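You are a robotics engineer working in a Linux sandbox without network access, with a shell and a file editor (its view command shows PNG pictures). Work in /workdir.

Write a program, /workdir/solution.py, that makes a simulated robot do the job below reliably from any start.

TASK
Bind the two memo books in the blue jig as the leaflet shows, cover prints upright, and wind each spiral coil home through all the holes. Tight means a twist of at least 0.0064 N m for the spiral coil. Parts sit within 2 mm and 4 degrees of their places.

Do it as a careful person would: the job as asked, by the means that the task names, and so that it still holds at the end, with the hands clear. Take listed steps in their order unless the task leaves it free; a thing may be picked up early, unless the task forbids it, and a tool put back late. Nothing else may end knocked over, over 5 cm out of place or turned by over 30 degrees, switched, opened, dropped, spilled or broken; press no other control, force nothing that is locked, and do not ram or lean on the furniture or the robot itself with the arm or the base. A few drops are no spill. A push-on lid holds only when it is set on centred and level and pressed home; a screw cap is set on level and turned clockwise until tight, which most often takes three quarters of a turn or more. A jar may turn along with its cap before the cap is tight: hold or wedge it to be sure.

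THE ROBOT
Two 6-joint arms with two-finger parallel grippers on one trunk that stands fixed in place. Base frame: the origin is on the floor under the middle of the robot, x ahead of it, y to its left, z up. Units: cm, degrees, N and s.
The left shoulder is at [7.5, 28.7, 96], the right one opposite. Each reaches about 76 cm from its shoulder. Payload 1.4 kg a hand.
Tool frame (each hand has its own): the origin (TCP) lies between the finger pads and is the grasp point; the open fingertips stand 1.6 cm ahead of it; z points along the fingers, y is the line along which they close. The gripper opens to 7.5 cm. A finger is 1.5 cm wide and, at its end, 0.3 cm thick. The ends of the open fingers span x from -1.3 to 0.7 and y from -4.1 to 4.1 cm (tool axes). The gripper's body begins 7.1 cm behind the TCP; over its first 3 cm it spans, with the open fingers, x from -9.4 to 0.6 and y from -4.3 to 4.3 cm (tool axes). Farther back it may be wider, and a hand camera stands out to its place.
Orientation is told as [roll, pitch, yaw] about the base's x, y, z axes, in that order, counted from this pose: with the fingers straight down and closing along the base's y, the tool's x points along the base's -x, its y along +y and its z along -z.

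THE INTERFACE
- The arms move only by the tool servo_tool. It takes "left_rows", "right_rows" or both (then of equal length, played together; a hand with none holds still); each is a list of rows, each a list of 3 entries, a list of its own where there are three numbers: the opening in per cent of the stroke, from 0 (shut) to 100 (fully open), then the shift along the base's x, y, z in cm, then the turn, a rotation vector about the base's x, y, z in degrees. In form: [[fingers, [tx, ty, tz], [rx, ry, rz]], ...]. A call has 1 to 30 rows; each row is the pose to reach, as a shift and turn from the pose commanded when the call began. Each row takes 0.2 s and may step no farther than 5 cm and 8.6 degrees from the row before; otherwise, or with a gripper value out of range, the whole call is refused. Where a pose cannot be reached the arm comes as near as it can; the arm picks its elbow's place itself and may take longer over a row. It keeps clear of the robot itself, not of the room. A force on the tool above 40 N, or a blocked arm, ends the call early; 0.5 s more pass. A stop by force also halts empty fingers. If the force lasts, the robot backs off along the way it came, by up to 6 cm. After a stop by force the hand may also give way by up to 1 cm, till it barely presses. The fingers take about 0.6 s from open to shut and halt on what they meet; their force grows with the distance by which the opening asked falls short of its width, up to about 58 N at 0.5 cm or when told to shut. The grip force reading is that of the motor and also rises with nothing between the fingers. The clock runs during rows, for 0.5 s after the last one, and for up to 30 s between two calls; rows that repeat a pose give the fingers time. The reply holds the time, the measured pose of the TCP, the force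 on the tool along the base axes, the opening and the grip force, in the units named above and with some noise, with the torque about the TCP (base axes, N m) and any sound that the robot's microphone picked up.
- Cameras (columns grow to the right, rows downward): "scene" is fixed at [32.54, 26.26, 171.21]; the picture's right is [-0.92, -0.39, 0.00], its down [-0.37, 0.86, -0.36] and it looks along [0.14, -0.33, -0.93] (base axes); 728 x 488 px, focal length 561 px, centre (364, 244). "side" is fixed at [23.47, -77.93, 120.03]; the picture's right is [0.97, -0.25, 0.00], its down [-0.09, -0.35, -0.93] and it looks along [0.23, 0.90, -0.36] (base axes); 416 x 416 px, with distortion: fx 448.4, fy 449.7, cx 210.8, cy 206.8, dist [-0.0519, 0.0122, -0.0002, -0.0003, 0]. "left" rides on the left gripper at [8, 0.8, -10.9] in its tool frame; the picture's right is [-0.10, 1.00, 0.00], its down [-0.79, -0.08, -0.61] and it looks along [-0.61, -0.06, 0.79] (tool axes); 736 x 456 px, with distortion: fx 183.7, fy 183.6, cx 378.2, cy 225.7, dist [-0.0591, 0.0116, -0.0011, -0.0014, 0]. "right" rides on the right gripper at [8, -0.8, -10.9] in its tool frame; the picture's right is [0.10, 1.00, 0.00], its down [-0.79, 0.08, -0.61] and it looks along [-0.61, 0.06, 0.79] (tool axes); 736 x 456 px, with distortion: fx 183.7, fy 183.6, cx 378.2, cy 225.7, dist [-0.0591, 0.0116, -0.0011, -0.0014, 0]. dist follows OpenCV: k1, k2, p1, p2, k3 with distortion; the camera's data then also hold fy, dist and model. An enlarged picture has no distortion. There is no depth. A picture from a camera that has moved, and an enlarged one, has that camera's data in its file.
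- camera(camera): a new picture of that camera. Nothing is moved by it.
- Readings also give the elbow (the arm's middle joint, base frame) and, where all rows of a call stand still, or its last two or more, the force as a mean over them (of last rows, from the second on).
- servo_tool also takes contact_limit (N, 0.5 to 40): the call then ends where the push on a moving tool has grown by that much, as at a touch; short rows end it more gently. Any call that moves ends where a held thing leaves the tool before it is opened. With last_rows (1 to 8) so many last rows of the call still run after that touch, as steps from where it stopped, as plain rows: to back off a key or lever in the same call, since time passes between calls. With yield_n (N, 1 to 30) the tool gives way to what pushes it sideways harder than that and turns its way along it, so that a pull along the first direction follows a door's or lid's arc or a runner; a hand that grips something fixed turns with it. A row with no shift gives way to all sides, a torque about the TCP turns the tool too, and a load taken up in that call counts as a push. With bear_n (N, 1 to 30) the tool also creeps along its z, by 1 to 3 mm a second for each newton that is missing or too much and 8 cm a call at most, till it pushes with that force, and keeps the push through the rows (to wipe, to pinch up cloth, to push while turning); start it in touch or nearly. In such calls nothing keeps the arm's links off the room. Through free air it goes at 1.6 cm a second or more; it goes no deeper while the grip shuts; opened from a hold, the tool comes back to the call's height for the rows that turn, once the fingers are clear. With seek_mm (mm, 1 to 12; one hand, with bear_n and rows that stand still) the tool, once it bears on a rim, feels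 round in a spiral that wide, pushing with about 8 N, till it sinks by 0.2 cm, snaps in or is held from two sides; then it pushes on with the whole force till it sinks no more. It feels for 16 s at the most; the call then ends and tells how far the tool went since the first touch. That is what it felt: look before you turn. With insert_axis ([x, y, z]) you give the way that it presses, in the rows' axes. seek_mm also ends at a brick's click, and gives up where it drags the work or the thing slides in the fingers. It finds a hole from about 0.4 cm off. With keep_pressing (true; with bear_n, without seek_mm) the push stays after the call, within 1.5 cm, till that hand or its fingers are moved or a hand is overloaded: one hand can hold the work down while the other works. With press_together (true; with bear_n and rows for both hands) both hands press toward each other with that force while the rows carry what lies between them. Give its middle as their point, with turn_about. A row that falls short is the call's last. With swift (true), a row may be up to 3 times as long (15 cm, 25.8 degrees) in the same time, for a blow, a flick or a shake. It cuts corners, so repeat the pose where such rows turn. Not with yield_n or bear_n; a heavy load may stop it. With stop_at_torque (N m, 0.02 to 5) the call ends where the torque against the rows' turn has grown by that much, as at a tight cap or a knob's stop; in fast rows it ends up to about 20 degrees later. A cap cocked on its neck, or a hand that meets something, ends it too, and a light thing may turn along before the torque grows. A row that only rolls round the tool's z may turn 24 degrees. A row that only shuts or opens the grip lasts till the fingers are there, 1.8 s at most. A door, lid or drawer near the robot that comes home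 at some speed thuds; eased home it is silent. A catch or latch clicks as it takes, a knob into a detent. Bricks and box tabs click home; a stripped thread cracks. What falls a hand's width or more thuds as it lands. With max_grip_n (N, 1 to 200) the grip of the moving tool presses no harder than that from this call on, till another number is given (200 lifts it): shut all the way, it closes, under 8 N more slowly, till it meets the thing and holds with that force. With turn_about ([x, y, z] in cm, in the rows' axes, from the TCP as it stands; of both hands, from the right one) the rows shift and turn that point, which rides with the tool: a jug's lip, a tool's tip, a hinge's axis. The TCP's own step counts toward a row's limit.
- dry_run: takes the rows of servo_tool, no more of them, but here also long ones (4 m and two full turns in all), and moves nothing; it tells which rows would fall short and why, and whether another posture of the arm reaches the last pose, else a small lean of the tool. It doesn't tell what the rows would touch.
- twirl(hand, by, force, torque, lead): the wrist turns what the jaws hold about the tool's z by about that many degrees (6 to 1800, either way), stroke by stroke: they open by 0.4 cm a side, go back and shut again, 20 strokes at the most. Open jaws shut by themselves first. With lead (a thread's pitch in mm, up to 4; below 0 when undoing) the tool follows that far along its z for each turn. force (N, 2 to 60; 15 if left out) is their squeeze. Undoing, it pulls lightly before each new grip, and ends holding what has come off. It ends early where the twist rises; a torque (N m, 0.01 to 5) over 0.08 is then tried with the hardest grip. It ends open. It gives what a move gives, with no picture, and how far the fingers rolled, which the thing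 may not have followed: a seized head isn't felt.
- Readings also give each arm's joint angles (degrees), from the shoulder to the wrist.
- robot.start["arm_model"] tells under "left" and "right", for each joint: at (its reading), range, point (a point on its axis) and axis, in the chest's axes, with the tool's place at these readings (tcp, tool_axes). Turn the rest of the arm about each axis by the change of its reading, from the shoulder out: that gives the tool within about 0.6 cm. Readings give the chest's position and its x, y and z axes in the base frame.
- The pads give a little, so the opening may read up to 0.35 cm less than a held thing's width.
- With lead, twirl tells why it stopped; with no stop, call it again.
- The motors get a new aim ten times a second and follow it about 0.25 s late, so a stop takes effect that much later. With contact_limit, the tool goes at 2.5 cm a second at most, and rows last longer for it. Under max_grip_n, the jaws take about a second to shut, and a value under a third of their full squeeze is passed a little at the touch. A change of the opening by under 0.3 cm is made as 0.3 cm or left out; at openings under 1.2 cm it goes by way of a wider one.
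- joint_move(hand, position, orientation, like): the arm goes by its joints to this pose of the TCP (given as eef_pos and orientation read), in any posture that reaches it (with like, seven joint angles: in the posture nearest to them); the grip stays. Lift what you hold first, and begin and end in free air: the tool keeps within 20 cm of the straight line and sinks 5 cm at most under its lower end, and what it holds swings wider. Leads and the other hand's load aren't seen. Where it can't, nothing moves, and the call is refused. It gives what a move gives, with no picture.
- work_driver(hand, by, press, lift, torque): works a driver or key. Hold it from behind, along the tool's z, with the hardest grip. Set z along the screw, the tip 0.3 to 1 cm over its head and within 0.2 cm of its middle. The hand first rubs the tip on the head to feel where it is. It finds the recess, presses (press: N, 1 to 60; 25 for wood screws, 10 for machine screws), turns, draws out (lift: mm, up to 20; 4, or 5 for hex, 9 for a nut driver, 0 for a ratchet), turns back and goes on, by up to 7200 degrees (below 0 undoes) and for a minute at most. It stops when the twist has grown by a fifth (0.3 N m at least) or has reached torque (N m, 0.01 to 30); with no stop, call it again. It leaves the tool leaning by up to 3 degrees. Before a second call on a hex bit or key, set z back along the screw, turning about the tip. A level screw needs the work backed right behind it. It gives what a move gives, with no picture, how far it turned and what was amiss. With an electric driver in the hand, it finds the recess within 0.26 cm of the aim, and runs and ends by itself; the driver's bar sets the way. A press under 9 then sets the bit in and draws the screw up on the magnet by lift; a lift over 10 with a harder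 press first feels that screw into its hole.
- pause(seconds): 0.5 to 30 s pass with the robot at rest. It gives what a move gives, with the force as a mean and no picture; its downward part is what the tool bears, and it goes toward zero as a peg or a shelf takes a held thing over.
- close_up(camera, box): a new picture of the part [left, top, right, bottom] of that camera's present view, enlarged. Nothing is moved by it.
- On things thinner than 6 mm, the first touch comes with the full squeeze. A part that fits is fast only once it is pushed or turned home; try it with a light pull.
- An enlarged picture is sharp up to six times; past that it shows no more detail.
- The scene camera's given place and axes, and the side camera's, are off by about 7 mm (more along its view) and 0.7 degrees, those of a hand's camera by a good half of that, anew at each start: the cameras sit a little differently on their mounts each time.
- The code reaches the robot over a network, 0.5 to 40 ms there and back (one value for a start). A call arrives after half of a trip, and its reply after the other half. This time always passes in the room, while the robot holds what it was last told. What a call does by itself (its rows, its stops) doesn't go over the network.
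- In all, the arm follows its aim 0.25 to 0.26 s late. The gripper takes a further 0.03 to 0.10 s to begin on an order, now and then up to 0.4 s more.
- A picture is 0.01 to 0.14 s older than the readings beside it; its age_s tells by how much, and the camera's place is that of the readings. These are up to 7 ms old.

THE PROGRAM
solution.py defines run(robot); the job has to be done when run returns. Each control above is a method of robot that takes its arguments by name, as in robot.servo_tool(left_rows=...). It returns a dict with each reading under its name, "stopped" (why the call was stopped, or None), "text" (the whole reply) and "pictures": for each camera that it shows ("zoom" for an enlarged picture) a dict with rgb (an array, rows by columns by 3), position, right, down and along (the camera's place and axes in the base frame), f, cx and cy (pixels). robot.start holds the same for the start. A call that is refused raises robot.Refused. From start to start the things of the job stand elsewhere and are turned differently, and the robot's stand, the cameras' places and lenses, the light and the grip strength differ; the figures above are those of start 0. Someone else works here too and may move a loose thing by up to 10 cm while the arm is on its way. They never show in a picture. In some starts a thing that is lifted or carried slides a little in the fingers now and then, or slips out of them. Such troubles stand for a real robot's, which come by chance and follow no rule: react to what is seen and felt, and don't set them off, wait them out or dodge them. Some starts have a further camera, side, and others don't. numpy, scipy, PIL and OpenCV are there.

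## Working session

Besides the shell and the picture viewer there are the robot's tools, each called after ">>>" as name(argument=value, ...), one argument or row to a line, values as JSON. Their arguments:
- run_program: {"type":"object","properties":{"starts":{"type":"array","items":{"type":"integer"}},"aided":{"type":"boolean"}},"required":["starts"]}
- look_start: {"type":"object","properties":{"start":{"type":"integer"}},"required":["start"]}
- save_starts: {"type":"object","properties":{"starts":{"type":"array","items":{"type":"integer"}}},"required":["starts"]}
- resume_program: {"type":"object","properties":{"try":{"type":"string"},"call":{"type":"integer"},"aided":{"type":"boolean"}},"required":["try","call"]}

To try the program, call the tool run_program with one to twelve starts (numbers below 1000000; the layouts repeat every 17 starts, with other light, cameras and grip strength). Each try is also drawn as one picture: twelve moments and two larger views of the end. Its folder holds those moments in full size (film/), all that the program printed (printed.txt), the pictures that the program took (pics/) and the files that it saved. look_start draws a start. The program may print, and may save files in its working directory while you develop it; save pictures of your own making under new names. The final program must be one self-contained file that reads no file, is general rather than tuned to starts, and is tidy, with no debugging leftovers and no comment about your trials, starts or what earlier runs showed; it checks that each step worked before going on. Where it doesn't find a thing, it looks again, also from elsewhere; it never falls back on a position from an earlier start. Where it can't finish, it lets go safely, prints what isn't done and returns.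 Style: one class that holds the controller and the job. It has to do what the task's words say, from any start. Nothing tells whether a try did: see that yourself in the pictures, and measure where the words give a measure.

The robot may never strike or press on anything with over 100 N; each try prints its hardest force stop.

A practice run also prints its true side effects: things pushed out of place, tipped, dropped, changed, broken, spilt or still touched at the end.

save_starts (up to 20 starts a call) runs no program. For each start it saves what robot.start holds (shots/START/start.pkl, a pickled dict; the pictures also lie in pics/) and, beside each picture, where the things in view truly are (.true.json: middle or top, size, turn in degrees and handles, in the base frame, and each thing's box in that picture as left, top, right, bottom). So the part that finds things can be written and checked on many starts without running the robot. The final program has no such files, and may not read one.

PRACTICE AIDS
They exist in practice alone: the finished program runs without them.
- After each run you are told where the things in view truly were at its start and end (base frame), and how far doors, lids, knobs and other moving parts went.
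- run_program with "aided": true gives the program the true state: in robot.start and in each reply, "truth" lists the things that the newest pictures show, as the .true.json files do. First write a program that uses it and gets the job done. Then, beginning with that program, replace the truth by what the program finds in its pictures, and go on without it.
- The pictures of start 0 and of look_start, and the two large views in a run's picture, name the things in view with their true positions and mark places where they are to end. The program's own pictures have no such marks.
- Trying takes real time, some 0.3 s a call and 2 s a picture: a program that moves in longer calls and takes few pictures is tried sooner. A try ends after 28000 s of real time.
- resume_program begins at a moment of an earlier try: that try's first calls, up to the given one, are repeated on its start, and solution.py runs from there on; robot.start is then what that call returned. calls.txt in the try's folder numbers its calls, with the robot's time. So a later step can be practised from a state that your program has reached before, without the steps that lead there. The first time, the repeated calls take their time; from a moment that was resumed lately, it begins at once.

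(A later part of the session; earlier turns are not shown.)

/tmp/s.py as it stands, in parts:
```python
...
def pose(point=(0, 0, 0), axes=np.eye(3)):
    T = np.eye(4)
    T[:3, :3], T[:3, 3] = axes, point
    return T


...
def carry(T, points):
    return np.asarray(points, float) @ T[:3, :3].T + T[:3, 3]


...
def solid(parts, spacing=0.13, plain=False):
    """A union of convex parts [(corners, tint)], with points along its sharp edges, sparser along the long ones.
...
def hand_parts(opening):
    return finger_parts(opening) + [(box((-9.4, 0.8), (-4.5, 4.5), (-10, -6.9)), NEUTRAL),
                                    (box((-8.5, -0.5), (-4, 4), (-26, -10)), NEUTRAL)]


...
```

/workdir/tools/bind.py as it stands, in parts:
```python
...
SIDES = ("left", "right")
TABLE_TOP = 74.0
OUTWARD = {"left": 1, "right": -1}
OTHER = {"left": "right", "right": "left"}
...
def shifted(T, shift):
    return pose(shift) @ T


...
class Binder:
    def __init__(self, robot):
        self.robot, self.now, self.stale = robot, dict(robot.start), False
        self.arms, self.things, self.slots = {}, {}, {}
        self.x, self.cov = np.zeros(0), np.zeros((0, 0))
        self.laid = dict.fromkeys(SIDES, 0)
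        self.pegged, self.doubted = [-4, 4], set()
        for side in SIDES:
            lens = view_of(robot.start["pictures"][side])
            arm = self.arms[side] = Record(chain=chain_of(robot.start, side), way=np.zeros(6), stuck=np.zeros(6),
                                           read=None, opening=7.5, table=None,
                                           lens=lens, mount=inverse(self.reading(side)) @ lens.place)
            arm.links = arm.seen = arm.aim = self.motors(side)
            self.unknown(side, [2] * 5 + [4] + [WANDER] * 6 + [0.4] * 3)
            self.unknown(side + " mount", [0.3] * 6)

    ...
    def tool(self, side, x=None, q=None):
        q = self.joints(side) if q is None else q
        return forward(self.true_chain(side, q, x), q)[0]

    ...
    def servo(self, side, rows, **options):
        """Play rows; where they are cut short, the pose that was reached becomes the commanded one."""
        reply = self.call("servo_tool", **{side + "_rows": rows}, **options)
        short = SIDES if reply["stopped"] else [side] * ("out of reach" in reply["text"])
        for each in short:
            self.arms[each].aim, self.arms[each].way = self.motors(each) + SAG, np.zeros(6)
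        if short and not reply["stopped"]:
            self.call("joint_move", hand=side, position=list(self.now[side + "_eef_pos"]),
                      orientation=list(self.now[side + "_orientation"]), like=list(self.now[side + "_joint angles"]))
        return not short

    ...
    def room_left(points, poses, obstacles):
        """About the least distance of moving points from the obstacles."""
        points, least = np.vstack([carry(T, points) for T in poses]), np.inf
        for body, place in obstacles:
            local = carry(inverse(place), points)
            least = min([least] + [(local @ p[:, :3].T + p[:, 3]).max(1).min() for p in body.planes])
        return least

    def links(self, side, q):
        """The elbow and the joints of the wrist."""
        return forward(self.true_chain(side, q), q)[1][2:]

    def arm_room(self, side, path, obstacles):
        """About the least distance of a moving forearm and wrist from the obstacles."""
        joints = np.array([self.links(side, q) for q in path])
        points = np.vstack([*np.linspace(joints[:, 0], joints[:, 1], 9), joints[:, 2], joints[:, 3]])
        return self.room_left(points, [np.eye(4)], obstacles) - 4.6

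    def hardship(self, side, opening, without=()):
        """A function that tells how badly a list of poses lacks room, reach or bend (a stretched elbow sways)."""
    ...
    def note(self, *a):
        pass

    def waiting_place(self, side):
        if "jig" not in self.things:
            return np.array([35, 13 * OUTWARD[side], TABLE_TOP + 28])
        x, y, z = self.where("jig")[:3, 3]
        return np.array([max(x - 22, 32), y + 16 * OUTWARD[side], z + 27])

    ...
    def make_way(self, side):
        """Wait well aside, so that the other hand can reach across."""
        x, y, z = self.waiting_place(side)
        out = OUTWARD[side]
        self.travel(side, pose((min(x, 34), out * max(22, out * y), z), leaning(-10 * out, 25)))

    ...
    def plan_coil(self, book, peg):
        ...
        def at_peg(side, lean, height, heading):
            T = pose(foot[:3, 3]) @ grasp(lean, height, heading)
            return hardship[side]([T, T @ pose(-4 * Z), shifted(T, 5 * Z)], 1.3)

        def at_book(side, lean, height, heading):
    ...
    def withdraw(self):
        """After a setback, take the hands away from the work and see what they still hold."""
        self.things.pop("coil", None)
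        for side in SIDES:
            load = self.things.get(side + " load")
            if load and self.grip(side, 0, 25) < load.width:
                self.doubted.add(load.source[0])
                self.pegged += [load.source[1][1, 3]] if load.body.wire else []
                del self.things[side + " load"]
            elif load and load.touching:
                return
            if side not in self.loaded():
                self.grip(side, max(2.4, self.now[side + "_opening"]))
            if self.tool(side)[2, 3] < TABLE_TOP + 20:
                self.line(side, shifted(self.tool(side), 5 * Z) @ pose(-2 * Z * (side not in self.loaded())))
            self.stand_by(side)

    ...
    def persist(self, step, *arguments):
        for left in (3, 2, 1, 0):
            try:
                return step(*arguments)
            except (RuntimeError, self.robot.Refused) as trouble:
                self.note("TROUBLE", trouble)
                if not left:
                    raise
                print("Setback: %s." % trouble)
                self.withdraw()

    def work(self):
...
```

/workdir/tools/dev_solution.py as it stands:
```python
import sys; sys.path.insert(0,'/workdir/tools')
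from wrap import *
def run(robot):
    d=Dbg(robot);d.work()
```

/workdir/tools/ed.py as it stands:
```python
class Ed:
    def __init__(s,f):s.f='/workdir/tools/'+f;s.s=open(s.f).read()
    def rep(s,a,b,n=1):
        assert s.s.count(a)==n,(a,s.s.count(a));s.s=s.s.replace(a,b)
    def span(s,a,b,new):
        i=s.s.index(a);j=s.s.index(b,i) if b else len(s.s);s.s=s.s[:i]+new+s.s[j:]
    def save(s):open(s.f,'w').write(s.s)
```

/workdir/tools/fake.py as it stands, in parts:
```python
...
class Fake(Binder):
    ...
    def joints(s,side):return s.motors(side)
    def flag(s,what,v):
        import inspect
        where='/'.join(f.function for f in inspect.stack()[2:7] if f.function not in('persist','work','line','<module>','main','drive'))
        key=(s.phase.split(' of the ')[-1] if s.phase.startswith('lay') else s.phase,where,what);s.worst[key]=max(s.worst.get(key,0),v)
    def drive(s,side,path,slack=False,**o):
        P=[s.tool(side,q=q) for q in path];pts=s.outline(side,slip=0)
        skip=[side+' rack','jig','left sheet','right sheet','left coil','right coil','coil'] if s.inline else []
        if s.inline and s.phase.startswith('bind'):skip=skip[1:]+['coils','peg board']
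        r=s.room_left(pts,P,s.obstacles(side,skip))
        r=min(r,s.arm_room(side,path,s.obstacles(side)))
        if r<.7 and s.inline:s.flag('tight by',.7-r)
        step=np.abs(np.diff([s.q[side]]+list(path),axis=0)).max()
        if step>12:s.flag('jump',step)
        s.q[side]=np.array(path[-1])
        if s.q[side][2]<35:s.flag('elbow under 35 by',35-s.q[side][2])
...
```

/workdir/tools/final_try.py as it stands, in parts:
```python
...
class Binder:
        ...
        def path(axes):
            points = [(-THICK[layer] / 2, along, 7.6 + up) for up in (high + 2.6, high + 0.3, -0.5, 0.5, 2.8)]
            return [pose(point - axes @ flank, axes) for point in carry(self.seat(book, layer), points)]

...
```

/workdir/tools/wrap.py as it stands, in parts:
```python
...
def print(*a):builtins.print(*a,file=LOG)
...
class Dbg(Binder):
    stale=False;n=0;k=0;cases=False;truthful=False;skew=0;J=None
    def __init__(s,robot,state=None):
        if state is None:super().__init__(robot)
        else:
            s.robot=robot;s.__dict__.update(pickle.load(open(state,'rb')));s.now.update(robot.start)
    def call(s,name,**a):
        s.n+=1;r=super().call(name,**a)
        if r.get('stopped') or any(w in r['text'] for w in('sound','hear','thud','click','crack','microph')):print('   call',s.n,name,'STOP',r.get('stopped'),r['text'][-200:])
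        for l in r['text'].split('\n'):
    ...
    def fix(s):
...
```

View /workdir/runs/124_start402/film.png

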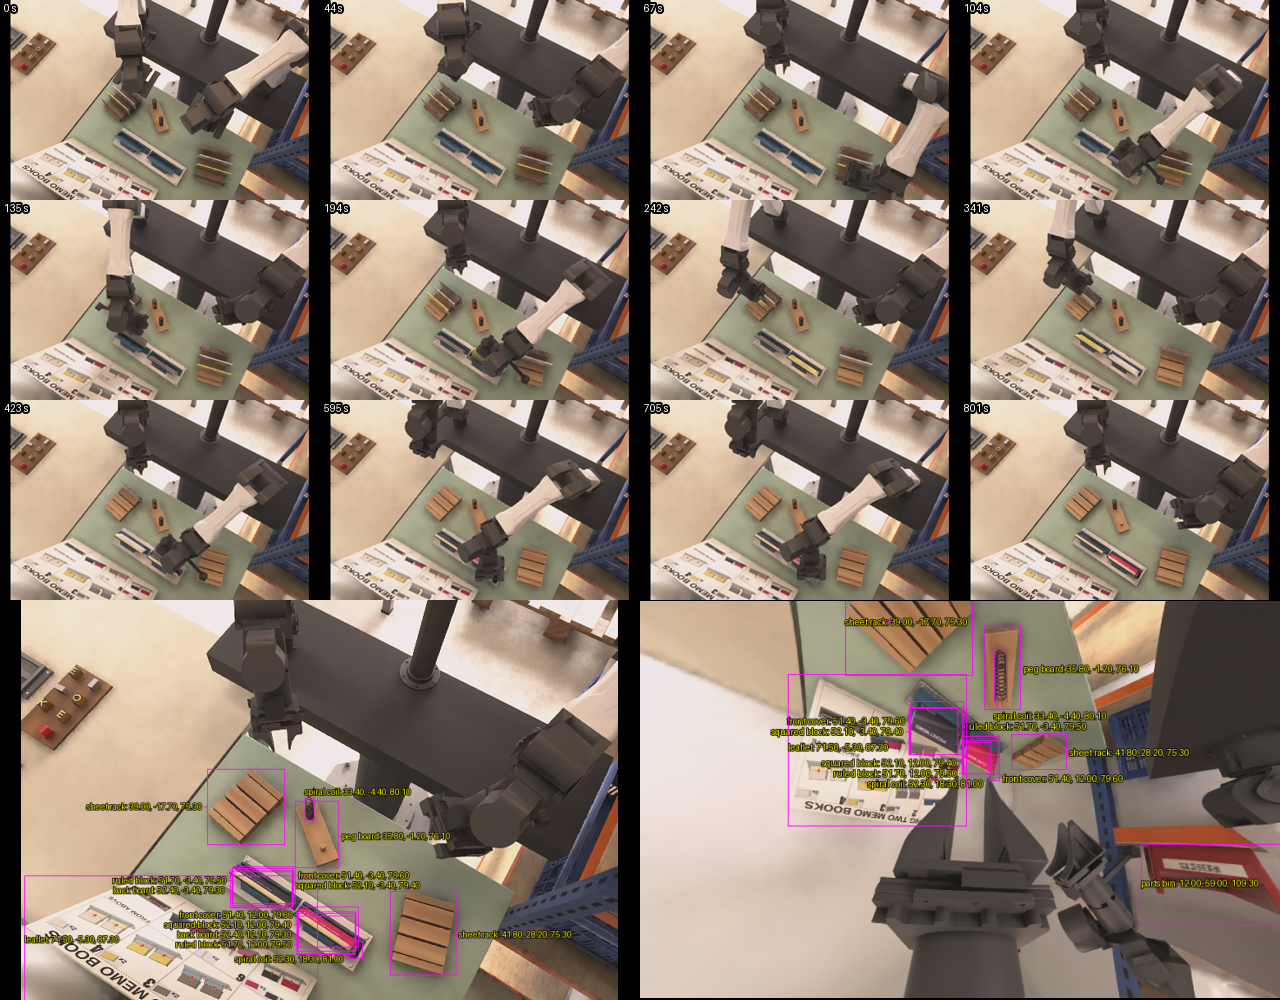

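```bash
cd /workdir/tools; grep -l "other arm" ../runs/*/log.txt | head; python3 - <<'E'
from ed import Ed
e=Ed('fake.py')
e.rep('''        step=np.abs(np.diff(''','''        O=OTHER[side];j,link=s.links(O,s.joints(O)),box(*[(-4,4)]*3)
        ob=[(solid([(np.vstack([link+a,link+b]),ANY) for a,b in zip(j,j[1:])],99),np.eye(4)),(solid(hand_parts(s.now[O+'_opening']),99),s.tool(O))]
        r=min(s.room_left(pts,P,ob),s.arm_room(side,path,ob))
        if r<5:s.flag('ARMS within 5 by',5-r)
        step=np.abs(np.diff(''')
e.save()
E
export OMP_NUM_THREADS=1 OPENBLAS_NUM_THREADS=1; (timeout 575 python3 fake.py 17-33 > /tmp/fa.txt 2>&1); cut -c1-130 /tmp/fa.txt | grep  "ARMS\|^[0-9]\|plan coil" | cut -c1-105
```

```text
../runs/058_start21/log.txt
../runs/060_start21/log.txt
../runs/061_start36/log.txt
../runs/108_start220/log.txt
../runs/124_start402/log.txt
17 [(62, 0, 0), (48, 20, 16), (45, -25, -8), (47, -4, 13)] Both books are bound. 19s
     plan coil 0.68 ['left', 50, 3.2] 0 0
     plan coil 1.54 ['right', 60, 3.2] 0 15
     inding the jig and the parts travel/stand_by/survey ARMS within 5 by 1.27
     binding the left book enter_coil/bind ARMS within 5 by 1.76
     binding the left book rake/enter_coil/bind ARMS within 5 by 1.36
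     binding the left book lift/enter_coil/bind ARMS within 5 by 1.25
     binding the right book rake/enter_coil/bind ARMS within 5 by 0.23
18 [(52, 4, 0), (38, 26, -6), (35, -17, -3), (35, 9, -23)] Both books are bound. 16s
     plan coil 0.33 ['left', 40, 3.2] -30 0
     plan coil 1.23 ['right', 50, 3.2] 60 0
     binding the left book rake/enter_coil/bind ARMS within 5 by 0.70
     binding the left book lift/enter_coil/bind ARMS within 5 by 0.60
     binding the left book enter_coil/bind ARMS within 5 by 1.02
     binding the right book travel/enter_coil/bind ARMS within 5 by 0.64
     binding the right book travel/watch/enter_coil/bind ARMS within 5 by 1.15
     binding the right book enter_coil/bind ARMS within 5 by 0.97
     binding the right book rake/enter_coil/bind ARMS within 5 by 1.36
     binding the right book lift/enter_coil/bind ARMS within 5 by 0.36
     binding the right book travel/make_way/wind_coil/bind ARMS within 5 by 1.01
19 [(47, 10, 0), (30, 33, 3), (30, -9, 19), (27, 13, 7)] Both books are bound. 19s
     plan coil 1.0 ['left', 40, 3.2] -90 0
     plan coil 1.33 ['left', 40, 3.2] -75 0
     binding the left book rake/enter_coil/bind ARMS within 5 by 0.70
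     binding the left book lift/enter_coil/bind ARMS within 5 by 0.60
     binding the left book enter_coil/bind ARMS within 5 by 1.02
     binding the right book rake/enter_coil/bind ARMS within 5 by 0.70
     binding the right book lift/enter_coil/bind ARMS within 5 by 0.60
     binding the right book enter_coil/bind ARMS within 5 by 1.02
20 [(52, 10, 0), (38, 25, -13), (41, -11, 27), (34, 7, -29)] Both books are bound. 18s
     plan coil 0.33 ['left', 40, 3.2] -30 0
     plan coil 1.08 ['left', 40, 3.2] -45 0
     binding the left book rake/enter_coil/bind ARMS within 5 by 0.70
     binding the left book lift/enter_coil/bind ARMS within 5 by 0.60
     binding the left book enter_coil/bind ARMS within 5 by 1.02
     binding the right book rake/enter_coil/bind ARMS within 5 by 0.70
     binding the right book lift/enter_coil/bind ARMS within 5 by 0.60
     binding the right book enter_coil/bind ARMS within 5 by 1.02
21 [(62, 10, 0), (44, 32, 3), (51, -11, 10), (44, 7, -8)] Both books are bound. 31s
     plan coil 0.4 ['left', 50, 3.2] 0 0
     plan coil 1.8 ['left', 60, 3.2] -45 0
     binding the left book enter_coil/bind ARMS within 5 by 1.76
     binding the left book rake/enter_coil/bind ARMS within 5 by 1.36
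     binding the left book lift/enter_coil/bind ARMS within 5 by 1.25
     binding the right book enter_coil/bind ARMS within 5 by 1.96
     binding the right book rake/enter_coil/bind ARMS within 5 by 1.41
     binding the right book lift/enter_coil/bind ARMS within 5 by 1.58
     binding the right book travel/make_way/wind_coil/bind ARMS within 5 by 0.81
22 [(52, 0, 0), (34, 18, 13), (34, -17, 8), (41, 0, 6)] Both books are bound. 15s
     plan coil 0.0 ['left', 40, 3.2] 0 0
     plan coil 0.33 ['right', 40, 3.2] 0 15
     binding the left book rake/enter_coil/bind ARMS within 5 by 0.70
     binding the left book lift/enter_coil/bind ARMS within 5 by 0.60
     binding the left book enter_coil/bind ARMS within 5 by 1.02
     binding the right book enter_coil/bind ARMS within 5 by 1.09
23 [(57, 4, 0), (52, 30, 27), (43, -16, -10), (44, 4, 34)] Both books are bound. 16s
     plan coil 0.0 ['left', 40, 3.2] 0 0
     plan coil 0.96 ['right', 60, 3.2] 0 0
     binding the left book rake/enter_coil/bind ARMS within 5 by 0.70
     binding the left book lift/enter_coil/bind ARMS within 5 by 0.60
     binding the left book enter_coil/bind ARMS within 5 by 1.02
     binding the right book travel/enter_coil/bind ARMS within 5 by 0.74
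     binding the right book travel/watch/enter_coil/bind ARMS within 5 by 1.04
     binding the right book enter_coil/bind ARMS within 5 by 1.52
     binding the right book rake/enter_coil/bind ARMS within 5 by 1.86
     binding the right book lift/enter_coil/bind ARMS within 5 by 0.85
     binding the right book travel/make_way/wind_coil/bind ARMS within 5 by 1.37
24 [(47, 10, 0), (34, 33, -11), (32, -12, -36), (35, 12, -10)] Both books are bound. 20s
     plan coil 0.33 ['left', 40, 3.2] -30 0
     plan coil 1.0 ['left', 40, 3.2] 45 0
     binding the left book rake/enter_coil/bind ARMS within 5 by 0.70
     binding the left book lift/enter_coil/bind ARMS within 5 by 0.60
     binding the left book enter_coil/bind ARMS within 5 by 1.02
     binding the right book travel/fetch_coil/bind ARMS within 5 by 3.95
     binding the right book rake/enter_coil/bind ARMS within 5 by 0.70
     binding the right book lift/enter_coil/bind ARMS within 5 by 0.60
     binding the right book enter_coil/bind ARMS within 5 by 1.02
25 [(57, 10, 0), (53, 36, 4), (43, -6, 1), (48, 12, 3)] Both books are bound. 25s
     plan coil 0.0 ['left', 40, 3.2] 0 0
     plan coil 0.9 ['left', 50, 3.2] 0 0
     binding the left book rake/enter_coil/bind ARMS within 5 by 0.70
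     binding the left book lift/enter_coil/bind ARMS within 5 by 0.60
     binding the left book enter_coil/bind ARMS within 5 by 1.02
     binding the right book enter_coil/bind ARMS within 5 by 1.76
     binding the right book rake/enter_coil/bind ARMS within 5 by 1.36
     binding the right book lift/enter_coil/bind ARMS within 5 by 1.25
26 [(57, 4, 0), (38, 30, 2), (39, -19, 4), (42, 13, 9)] Both books are bound. 20s
     plan coil 0.0 ['left', 40, 3.2] 0 0
     plan coil 1.23 ['left', 50, 3.2] 0 -15
     binding the left book rake/enter_coil/bind ARMS within 5 by 0.70
     binding the left book lift/enter_coil/bind ARMS within 5 by 0.60
     binding the left book enter_coil/bind ARMS within 5 by 1.02
     binding the right book rake/enter_coil/bind ARMS within 5 by 0.08
     binding the right book enter_coil/bind ARMS within 5 by 0.34
27 [(52, 10, 0), (37, 29, -16), (38, -6, 3), (40, 12, 28)] Both books are bound. 17s
     plan coil 0.0 ['left', 40, 3.2] 0 0
     plan coil 0.5 ['left', 40, 3.2] 0 0
     binding the left book rake/enter_coil/bind ARMS within 5 by 0.70
     binding the left book lift/enter_coil/bind ARMS within 5 by 0.60
     binding the left book enter_coil/bind ARMS within 5 by 1.02
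     binding the right book rake/enter_coil/bind ARMS within 5 by 0.70
     binding the right book lift/enter_coil/bind ARMS within 5 by 0.60
     binding the right book enter_coil/bind ARMS within 5 by 1.02
28 [(52, 4, 0), (42, 28, 16), (39, -18, -9), (36, -1, -37)] Both books are bound. 19s
     plan coil 0.17 ['left', 40, 3.2] -15 0
     plan coil 1.24 ['left', 40, 3.2] -45 0
     binding the left book rake/enter_coil/bind ARMS within 5 by 0.70
     binding the left book lift/enter_coil/bind ARMS within 5 by 0.60
     binding the left book enter_coil/bind ARMS within 5 by 1.02
     binding the right book enter_coil/bind ARMS within 5 by 1.02
     binding the right book rake/enter_coil/bind ARMS within 5 by 0.70
     binding the right book lift/enter_coil/bind ARMS within 5 by 0.60
29 [(47, 0, 0), (34, 27, -6), (34, -25, -10), (38, -8, 23)] Both books are bound. 23s
     plan coil 0.33 ['left', 40, 3.2] -30 0
     plan coil 0.0 ['right', 40, 3.2] 0 0
     binding the left book travel/watch/enter_coil/bind ARMS within 5 by 0.27
     binding the left book enter_coil/bind ARMS within 5 by 2.77
     binding the left book rake/enter_coil/bind ARMS within 5 by 1.76
     binding the left book lift/enter_coil/bind ARMS within 5 by 1.62
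     binding the left book travel/make_way/wind_coil/bind ARMS within 5 by 0.58
     binding the right book travel/watch/enter_coil/bind ARMS within 5 by 0.99
     binding the right book enter_coil/bind ARMS within 5 by 1.91
     binding the right book rake/enter_coil/bind ARMS within 5 by 2.50
     binding the right book lift/enter_coil/bind ARMS within 5 by 1.68
     binding the right book travel/make_way/wind_coil/bind ARMS within 5 by 1.79
30 [(52, 14, 0), (43, 39, -14), (39, 0, 2), (38, 18, -15)] Both books are bound. 23s
     plan coil 0.0 ['left', 40, 3.2] 0 0
     plan coil 0.5 ['left', 40, 3.2] 0 0
     left book home_in/set_sheet/lay ARMS within 5 by 0.04
     left book set_sheet/lay ARMS within 5 by 0.67
     binding the left book rake/enter_coil/bind ARMS within 5 by 0.70
     binding the left book lift/enter_coil/bind ARMS within 5 by 0.60
     binding the left book enter_coil/bind ARMS within 5 by 1.02
     binding the right book rake/enter_coil/bind ARMS within 5 by 0.70
     binding the right book lift/enter_coil/bind ARMS within 5 by 0.60
     binding the right book enter_coil/bind ARMS within 5 by 1.02
31 [(52, 4, 0), (40, 24, -11), (40, -12, -3), (43, 3, -9)] Both books are bound. 17s
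     plan coil 0.0 ['left', 40, 3.2] 0 0
     plan coil 0.52 ['right', 50, 3.2] 0 0
     binding the right book travel/enter_coil/bind ARMS within 5 by 0.67
     binding the right book travel/watch/enter_coil/bind ARMS within 5 by 1.16
     binding the right book enter_coil/bind ARMS within 5 by 0.96
     binding the right book rake/enter_coil/bind ARMS within 5 by 1.36
     binding the right book lift/enter_coil/bind ARMS within 5 by 0.36
     binding the right book travel/make_way/wind_coil/bind ARMS within 5 by 1.01
32 [(62, 0, 0), (50, 22, 25), (44, -18, 9), (41, 5, -6)] Both books are bound. 23s
     plan coil 0.7 ['left', 50, 3.2] 0 0
     plan coil 1.81 ['right', 60, 3.2] 45 15
     inding the jig and the parts travel/stand_by/survey ARMS within 5 by 3.13
     binding the left book enter_coil/bind ARMS within 5 by 1.76
     binding the left book rake/enter_coil/bind ARMS within 5 by 1.36
     binding the left book lift/enter_coil/bind ARMS within 5 by 1.25
     binding the right book rake/enter_coil/bind ARMS within 5 by 0.23
33 [(52, 10, 0), (39, 33, 30), (35, -13, -22), (33, 16, 34)] Both books are bound. 19s
     plan coil 0.67 ['left', 40, 3.2] -60 0
     plan coil 0.83 ['left', 40, 3.2] -30 0
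     binding the left book rake/enter_coil/bind ARMS within 5 by 0.70
     binding the left book lift/enter_coil/bind ARMS within 5 by 0.60
     binding the left book enter_coil/bind ARMS within 5 by 1.02
     binding the right book rake/enter_coil/bind ARMS within 5 by 0.70
     binding the right book lift/enter_coil/bind ARMS within 5 by 0.60
     binding the right book enter_coil/bind ARMS within 5 by 1.02
```

```bash
cd /workdir; for r in 108_start220 061_start36 060_start21; do grep -B4 -m1 "other arm" runs/$r/log.txt | cut -c1-200; echo; done; grep -B3 -A3 "SHORT" runs/124_start408/log.txt | cut -c1-260
```

```text
   travel left room 7.44 need 2.0  q [ 10.4  -13.71 110.85  60.    88.34  -1.53]
   travel right room 4.77 need 2.0  q [ 49.02  36.56  90.23  13.98 108.1   23.11]
   travel right room 4.88 need 2.0  q [ 34.98  48.35  57.24  48.71  71.2  -29.01]
   travel right room -1.15 need -1.3  q [ 62.36  79.01  20.    69.77 147.3   79.86]
   call 293 servo_tool SHORT right hand out of reach, approached as far as the arm can: row 2 (row 2: the arm would meet the other arm; short by 0.6 cm and 5.0 degrees)

== step finding the jig and the parts call 0 t=0.0
   travel left room -0.19 need -0.34 0 0 q [ 32.66   4.4   91.03  64.82 102.23  30.53]
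   call 1 servo_tool SHORT left hand out of reach, approached as far as the arm can: row 12 (row 12: the arm would meet the other arm; short by 0.3 cm and 0.0 degrees)

   travel right room 4.43 need 2.0 0 0 q [ 17.82  -7.73 105.13  59.98  94.49   7.45]
before 774.8 q [ 19.36  25.11 109.91   0.22 109.6   19.87] resid [-0.45  0.17 -0.09  0.16 -0.33 -0.06] [-1. -1. -1.  1. -1. -1.]
before 777.1 q [ 30.15  20.01 100.04   9.88 119.79  30.22] resid [-0.03  0.07  0.04 -0.18 -0.28  0.15] [ 1. -1. -1.  1.  1.  1.]
   call 406 servo_tool SHORT left hand out of reach, approached as far as the arm can: row 3 (row 3: the arm would meet the other arm; short by 1.0 cm and 1.0 degrees)

   down [ -0.    -0.01   0.09   0.34 -35.91   0.47] floor 0.12 along 0.05
== try left call 65 t=95.4
== down left call 66 t=97.0
   call 67 servo_tool SHORT left hand out of reach, approached as far as the arm can: row 1 (row 1: the arm can't take that pose from this posture; short by 0.0 cm and 3.0 degrees)
== laid left call 69 t=103.8
   plan press 0.72 [22, 28, 0]
   travel left room 1.59 need 1.51  q [ 20.84  55.87  54.22  40.85  71.28 -69.74]
```

```bash
cd /workdir/tools; cat > t_tmp.py <<'E'
from fake import *
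class F(Fake):
    def travel(s,side,goal):
        super().travel(side,goal)
        if s.phase=='binding the right book':print(side,s.tool(side)[:3,3],'links',s.links(side,s.joints(side)).round(0).tolist())
f=F(24);f.verbose=False;f.work()
E
python3 t_tmp.py
```

```text
right [ 32. -22. 101.] links [[2.0, -31.0, 122.0], [26.0, -23.0, 125.0], [32.0, -21.0, 120.0], [30.0, -22.0, 115.0]]
left [31.72  5.58 85.08] links [[14.0, 18.0, 119.0], [27.0, -0.0, 108.0], [29.0, -3.0, 100.0], [28.0, 2.0, 98.0]]
right [ 32. -22. 101.] links [[2.0, -31.0, 122.0], [26.0, -23.0, 125.0], [32.0, -21.0, 120.0], [30.0, -22.0, 115.0]]
left [48.01  7.91 90.  ] links [[21.0, 22.0, 118.0], [43.0, 9.0, 114.0], [48.0, 6.0, 108.0], [46.0, 8.0, 104.0]]
right [44.19 -3.5  91.06] links [[16.0, -26.0, 121.0], [35.0, -18.0, 106.0], [42.0, -15.0, 105.0], [41.0, -13.0, 101.0]]
left [ 32.   25.5 101. ] links [[1.0, 31.0, 122.0], [26.0, 27.0, 125.0], [33.0, 25.0, 120.0], [30.0, 26.0, 115.0]]
right [45.96  5.16 87.96] links [[18.0, -20.0, 119.0], [35.0, -5.0, 107.0], [41.0, 0.0, 105.0], [41.0, 0.0, 100.0]]
left [ 32.   25.5 101. ] links [[1.0, 30.0, 121.0], [26.0, 30.0, 124.0], [32.0, 30.0, 119.0], [30.0, 28.0, 114.0]]
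right [ 32.   -6.5 101. ] links [[6.0, -30.0, 122.0], [25.0, -13.0, 124.0], [31.0, -9.0, 119.0], [30.0, -9.0, 114.0]]
Both books are bound.
```

```bash
cd /workdir/tools; cp bind.py bind_v16.py; python3 - <<'E'
from ed import Ed
e=Ed('bind.py')
e.rep('''        self.pegged, self.doubted = [-4, 4], set()
''','''        self.pegged, self.doubted, self.berth = [-4, 4], set(), 0
''')
e.rep('''        for each in short:
''','''        if "other arm" in reply["text"]:
            self.berth = 6                           # from now on a waiting hand keeps farther aside
        for each in short:
''')
e.rep("y + 16 * OUTWARD[side], z + 27])","y + (16 + self.berth) * OUTWARD[side], z + 27])")
e.rep("out * max(22, out * y), z)","out * max(22 + self.berth, out * y), z)")
e.rep('''            return hardship[side]([T, T @ pose(-4 * Z), shifted(T, 5 * Z)], 1.3)
''','''            across = max(0, -OUTWARD[side] * carry(T, -22 * Z)[1])                 # the wrist, toward the other arm
            return hardship[side]([T, T @ pose(-4 * Z), shifted(T, 5 * Z)], 1.3) + (across / 7) ** 2
''')
e.rep('''        self.things.pop("coil", None)
        for side in SIDES:
            load =''','''        self.things.pop("coil", None)
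        low, high = sorted(SIDES, key=lambda side: self.tool(side)[2, 3])
        if self.berth and self.tool(high)[2, 3] > TABLE_TOP + 20:
            self.make_way(high)
        for side in (low, high):
            load =''')
e.rep('''        for left in (3, 2, 1, 0):
            try:
                return step(*arguments)
            except (RuntimeError, self.robot.Refused) as trouble:
                self.note("TROUBLE", trouble)
                if not left:
                    raise
                print("Setback: %s." % trouble)
                self.withdraw()
''','''        for attempt in range(4):
            try:
                if attempt:
                    self.withdraw()
                return step(*arguments)
            except (RuntimeError, self.robot.Refused) as trouble:
                self.note("TROUBLE", trouble)
                if attempt == 3:
                    raise
                print("Setback: %s." % trouble)
''')
e.save()
e=Ed('wrap.py')
e.rep("stale=False;n=0","berth=0;stale=False;n=0")
e.save()
e=Ed('fake.py')
e.rep("if r<5:s.flag('ARMS within 5 by',5-r)","if r<2.2:s.flag('ARMS room',10-r)")
e.save()
E
cd ..; cat > solution.py <<'E'
import sys; sys.path.insert(0,'/workdir/tools')
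from wrap import *
def run(robot):
    d=Dbg(robot,'/workdir/runs/124_start402/state431.pkl').fix()
    d.persist(d.bind,'right')
E
cd tools; export OMP_NUM_THREADS=1 OPENBLAS_NUM_THREADS=1; (timeout 575 python3 fake.py 34-50 > /tmp/fa.txt 2>&1); cut -c1-130 /tmp/fa.txt | grep  "ARMS\|plan coil\|TROUBLE\|Stopp" | sed 's/ *plan coil//' | tr '\n' ';'; grep -c "Both books" /tmp/fa.txt
```

```text
 0.78 ['left', 50, 3.2] 0 -15; 1.54 ['right', 60, 3.2] 0 15; 0.33 ['left', 40, 3.2] -30 0; 1.17 ['right', 50, 3.2] 60 0; 1.0 ['left', 40, 3.2] -90 0; 1.33 ['left', 40, 3.2] -75 0; 0.33 ['left', 40, 3.2] -30 0; 1.08 ['left', 40, 3.2] -45 0; 0.4 ['left', 50, 3.2] 0 0; 1.8 ['left', 60, 3.2] -45 0; 0.0 ['left', 40, 3.2] 0 0; 0.33 ['right', 40, 3.2] 0 15; 0.0 ['left', 40, 3.2] 0 0; 0.88 ['right', 60, 3.2] 0 0; 0.33 ['left', 40, 3.2] -30 0; 1.0 ['left', 40, 3.2] -45 0; 0.0 ['left', 40, 3.2] 0 0; 0.9 ['left', 50, 3.2] 0 0; 0.0 ['left', 40, 3.2] 0 0; 1.23 ['left', 50, 3.2] 0 -15; 0.0 ['left', 40, 3.2] 0 0; 0.5 ['left', 40, 3.2] 0 0; 0.17 ['left', 40, 3.2] -15 0; 1.25 ['right', 50, 3.2] 60 0; 0.33 ['left', 40, 3.2] -30 0; 0.0 ['right', 40, 3.2] 0 0; 0.0 ['left', 40, 3.2] 0 0; 0.5 ['left', 40, 3.2] 0 0; 0.0 ['left', 40, 3.2] 0 0; 0.49 ['right', 50, 3.2] 0 0; 0.73 ['left', 50, 3.2] 0 0; 1.81 ['right', 60, 3.2] 45 15; 0.67 ['left', 40, 3.2] -60 0; 0.83 ['left', 40, 3.2] -30 0;17
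```

>>> resume_program(
  try="124_start402",
  call=431,
)

```text
start 402: the program ran to its end; ended at 1049 s after 108 calls; force stops 0; side effects: none; picture: runs/125_start402/film.png
truly, at the start (base frame, cm): back board middle [46.8, 29.7, 78.4], turned -74.0 degrees; squared block middle [43.4, 28.7, 78.4], turned -74.0 degrees; ruled block middle [39.9, 27.7, 78.4], turned -74.0 degrees; front cover middle [36.5, 26.7, 78.4], turned -74.0 degrees; back board middle [44.5, -18.5, 78.4], turned -99.0 degrees; squared block middle [41.0, -18.0, 78.4], turned -99.0 degrees; ruled block middle [37.4, -17.4, 78.4], turned -99.0 degrees; front cover middle [33.8, -16.9, 78.4], turned -99.0 degrees; spiral coil middle [38.1, 1.9, 80.1], turned -127.0 degrees; spiral coil middle [33.3, -4.5, 80.1], turned -127.0 degrees; peg board middle [35.7, -1.3, 76.1], turned -127.0 degrees; sheet rack middle [39.2, -17.7, 75.3], turned -99.0 degrees; sheet rack middle [41.6, 28.1, 75.3], turned -74.0 degrees; leaflet middle [71.5, -5.3, 87.3], turned -87.0 degrees
truly, at the end (base frame, cm): back board middle [52.4, 12.1, 79.3], turned -90.0 degrees; squared block middle [52.1, 12.0, 79.4], turned -90.0 degrees; ruled block middle [51.7, 12.0, 79.5], turned -90.0 degrees; front cover middle [51.4, 12.0, 79.6], turned -90.0 degrees; back board middle [52.4, -3.3, 79.3], turned -90.0 degrees; squared block middle [52.1, -3.4, 79.4], turned -90.0 degrees; ruled block middle [51.7, -3.4, 79.5], turned -90.0 degrees; front cover middle [51.4, -3.3, 79.6], turned -90.0 degrees; spiral coil middle [52.3, 18.4, 81.0], turned -108.0 degrees; spiral coil middle [52.3, 3.0, 81.0], turned -166.0 degrees; sheet rack middle [41.8, 28.2, 75.3], turned -74.0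 degrees; sheet rack middle [39.0, -17.7, 75.3], turned -99.0 degrees; peg board middle [35.7, -1.3, 76.1], turned -127.0 degrees; parts bin middle [12.0, 59.0, 109.3], turned 0.0 degrees; leaflet middle [71.5, -5.3, 87.3], turned -87.0 degrees
call 434 TROUBLE a move of the left arm was cut short (out of reach)
Setback: a move of the left arm was cut short (out of reach).
```

```bash
cd /workdir; cp tools/dev_solution.py solution.py; df -h /workdir | tail -1
```

```text
/dev/vda        252G   35G   47G  43% /
```

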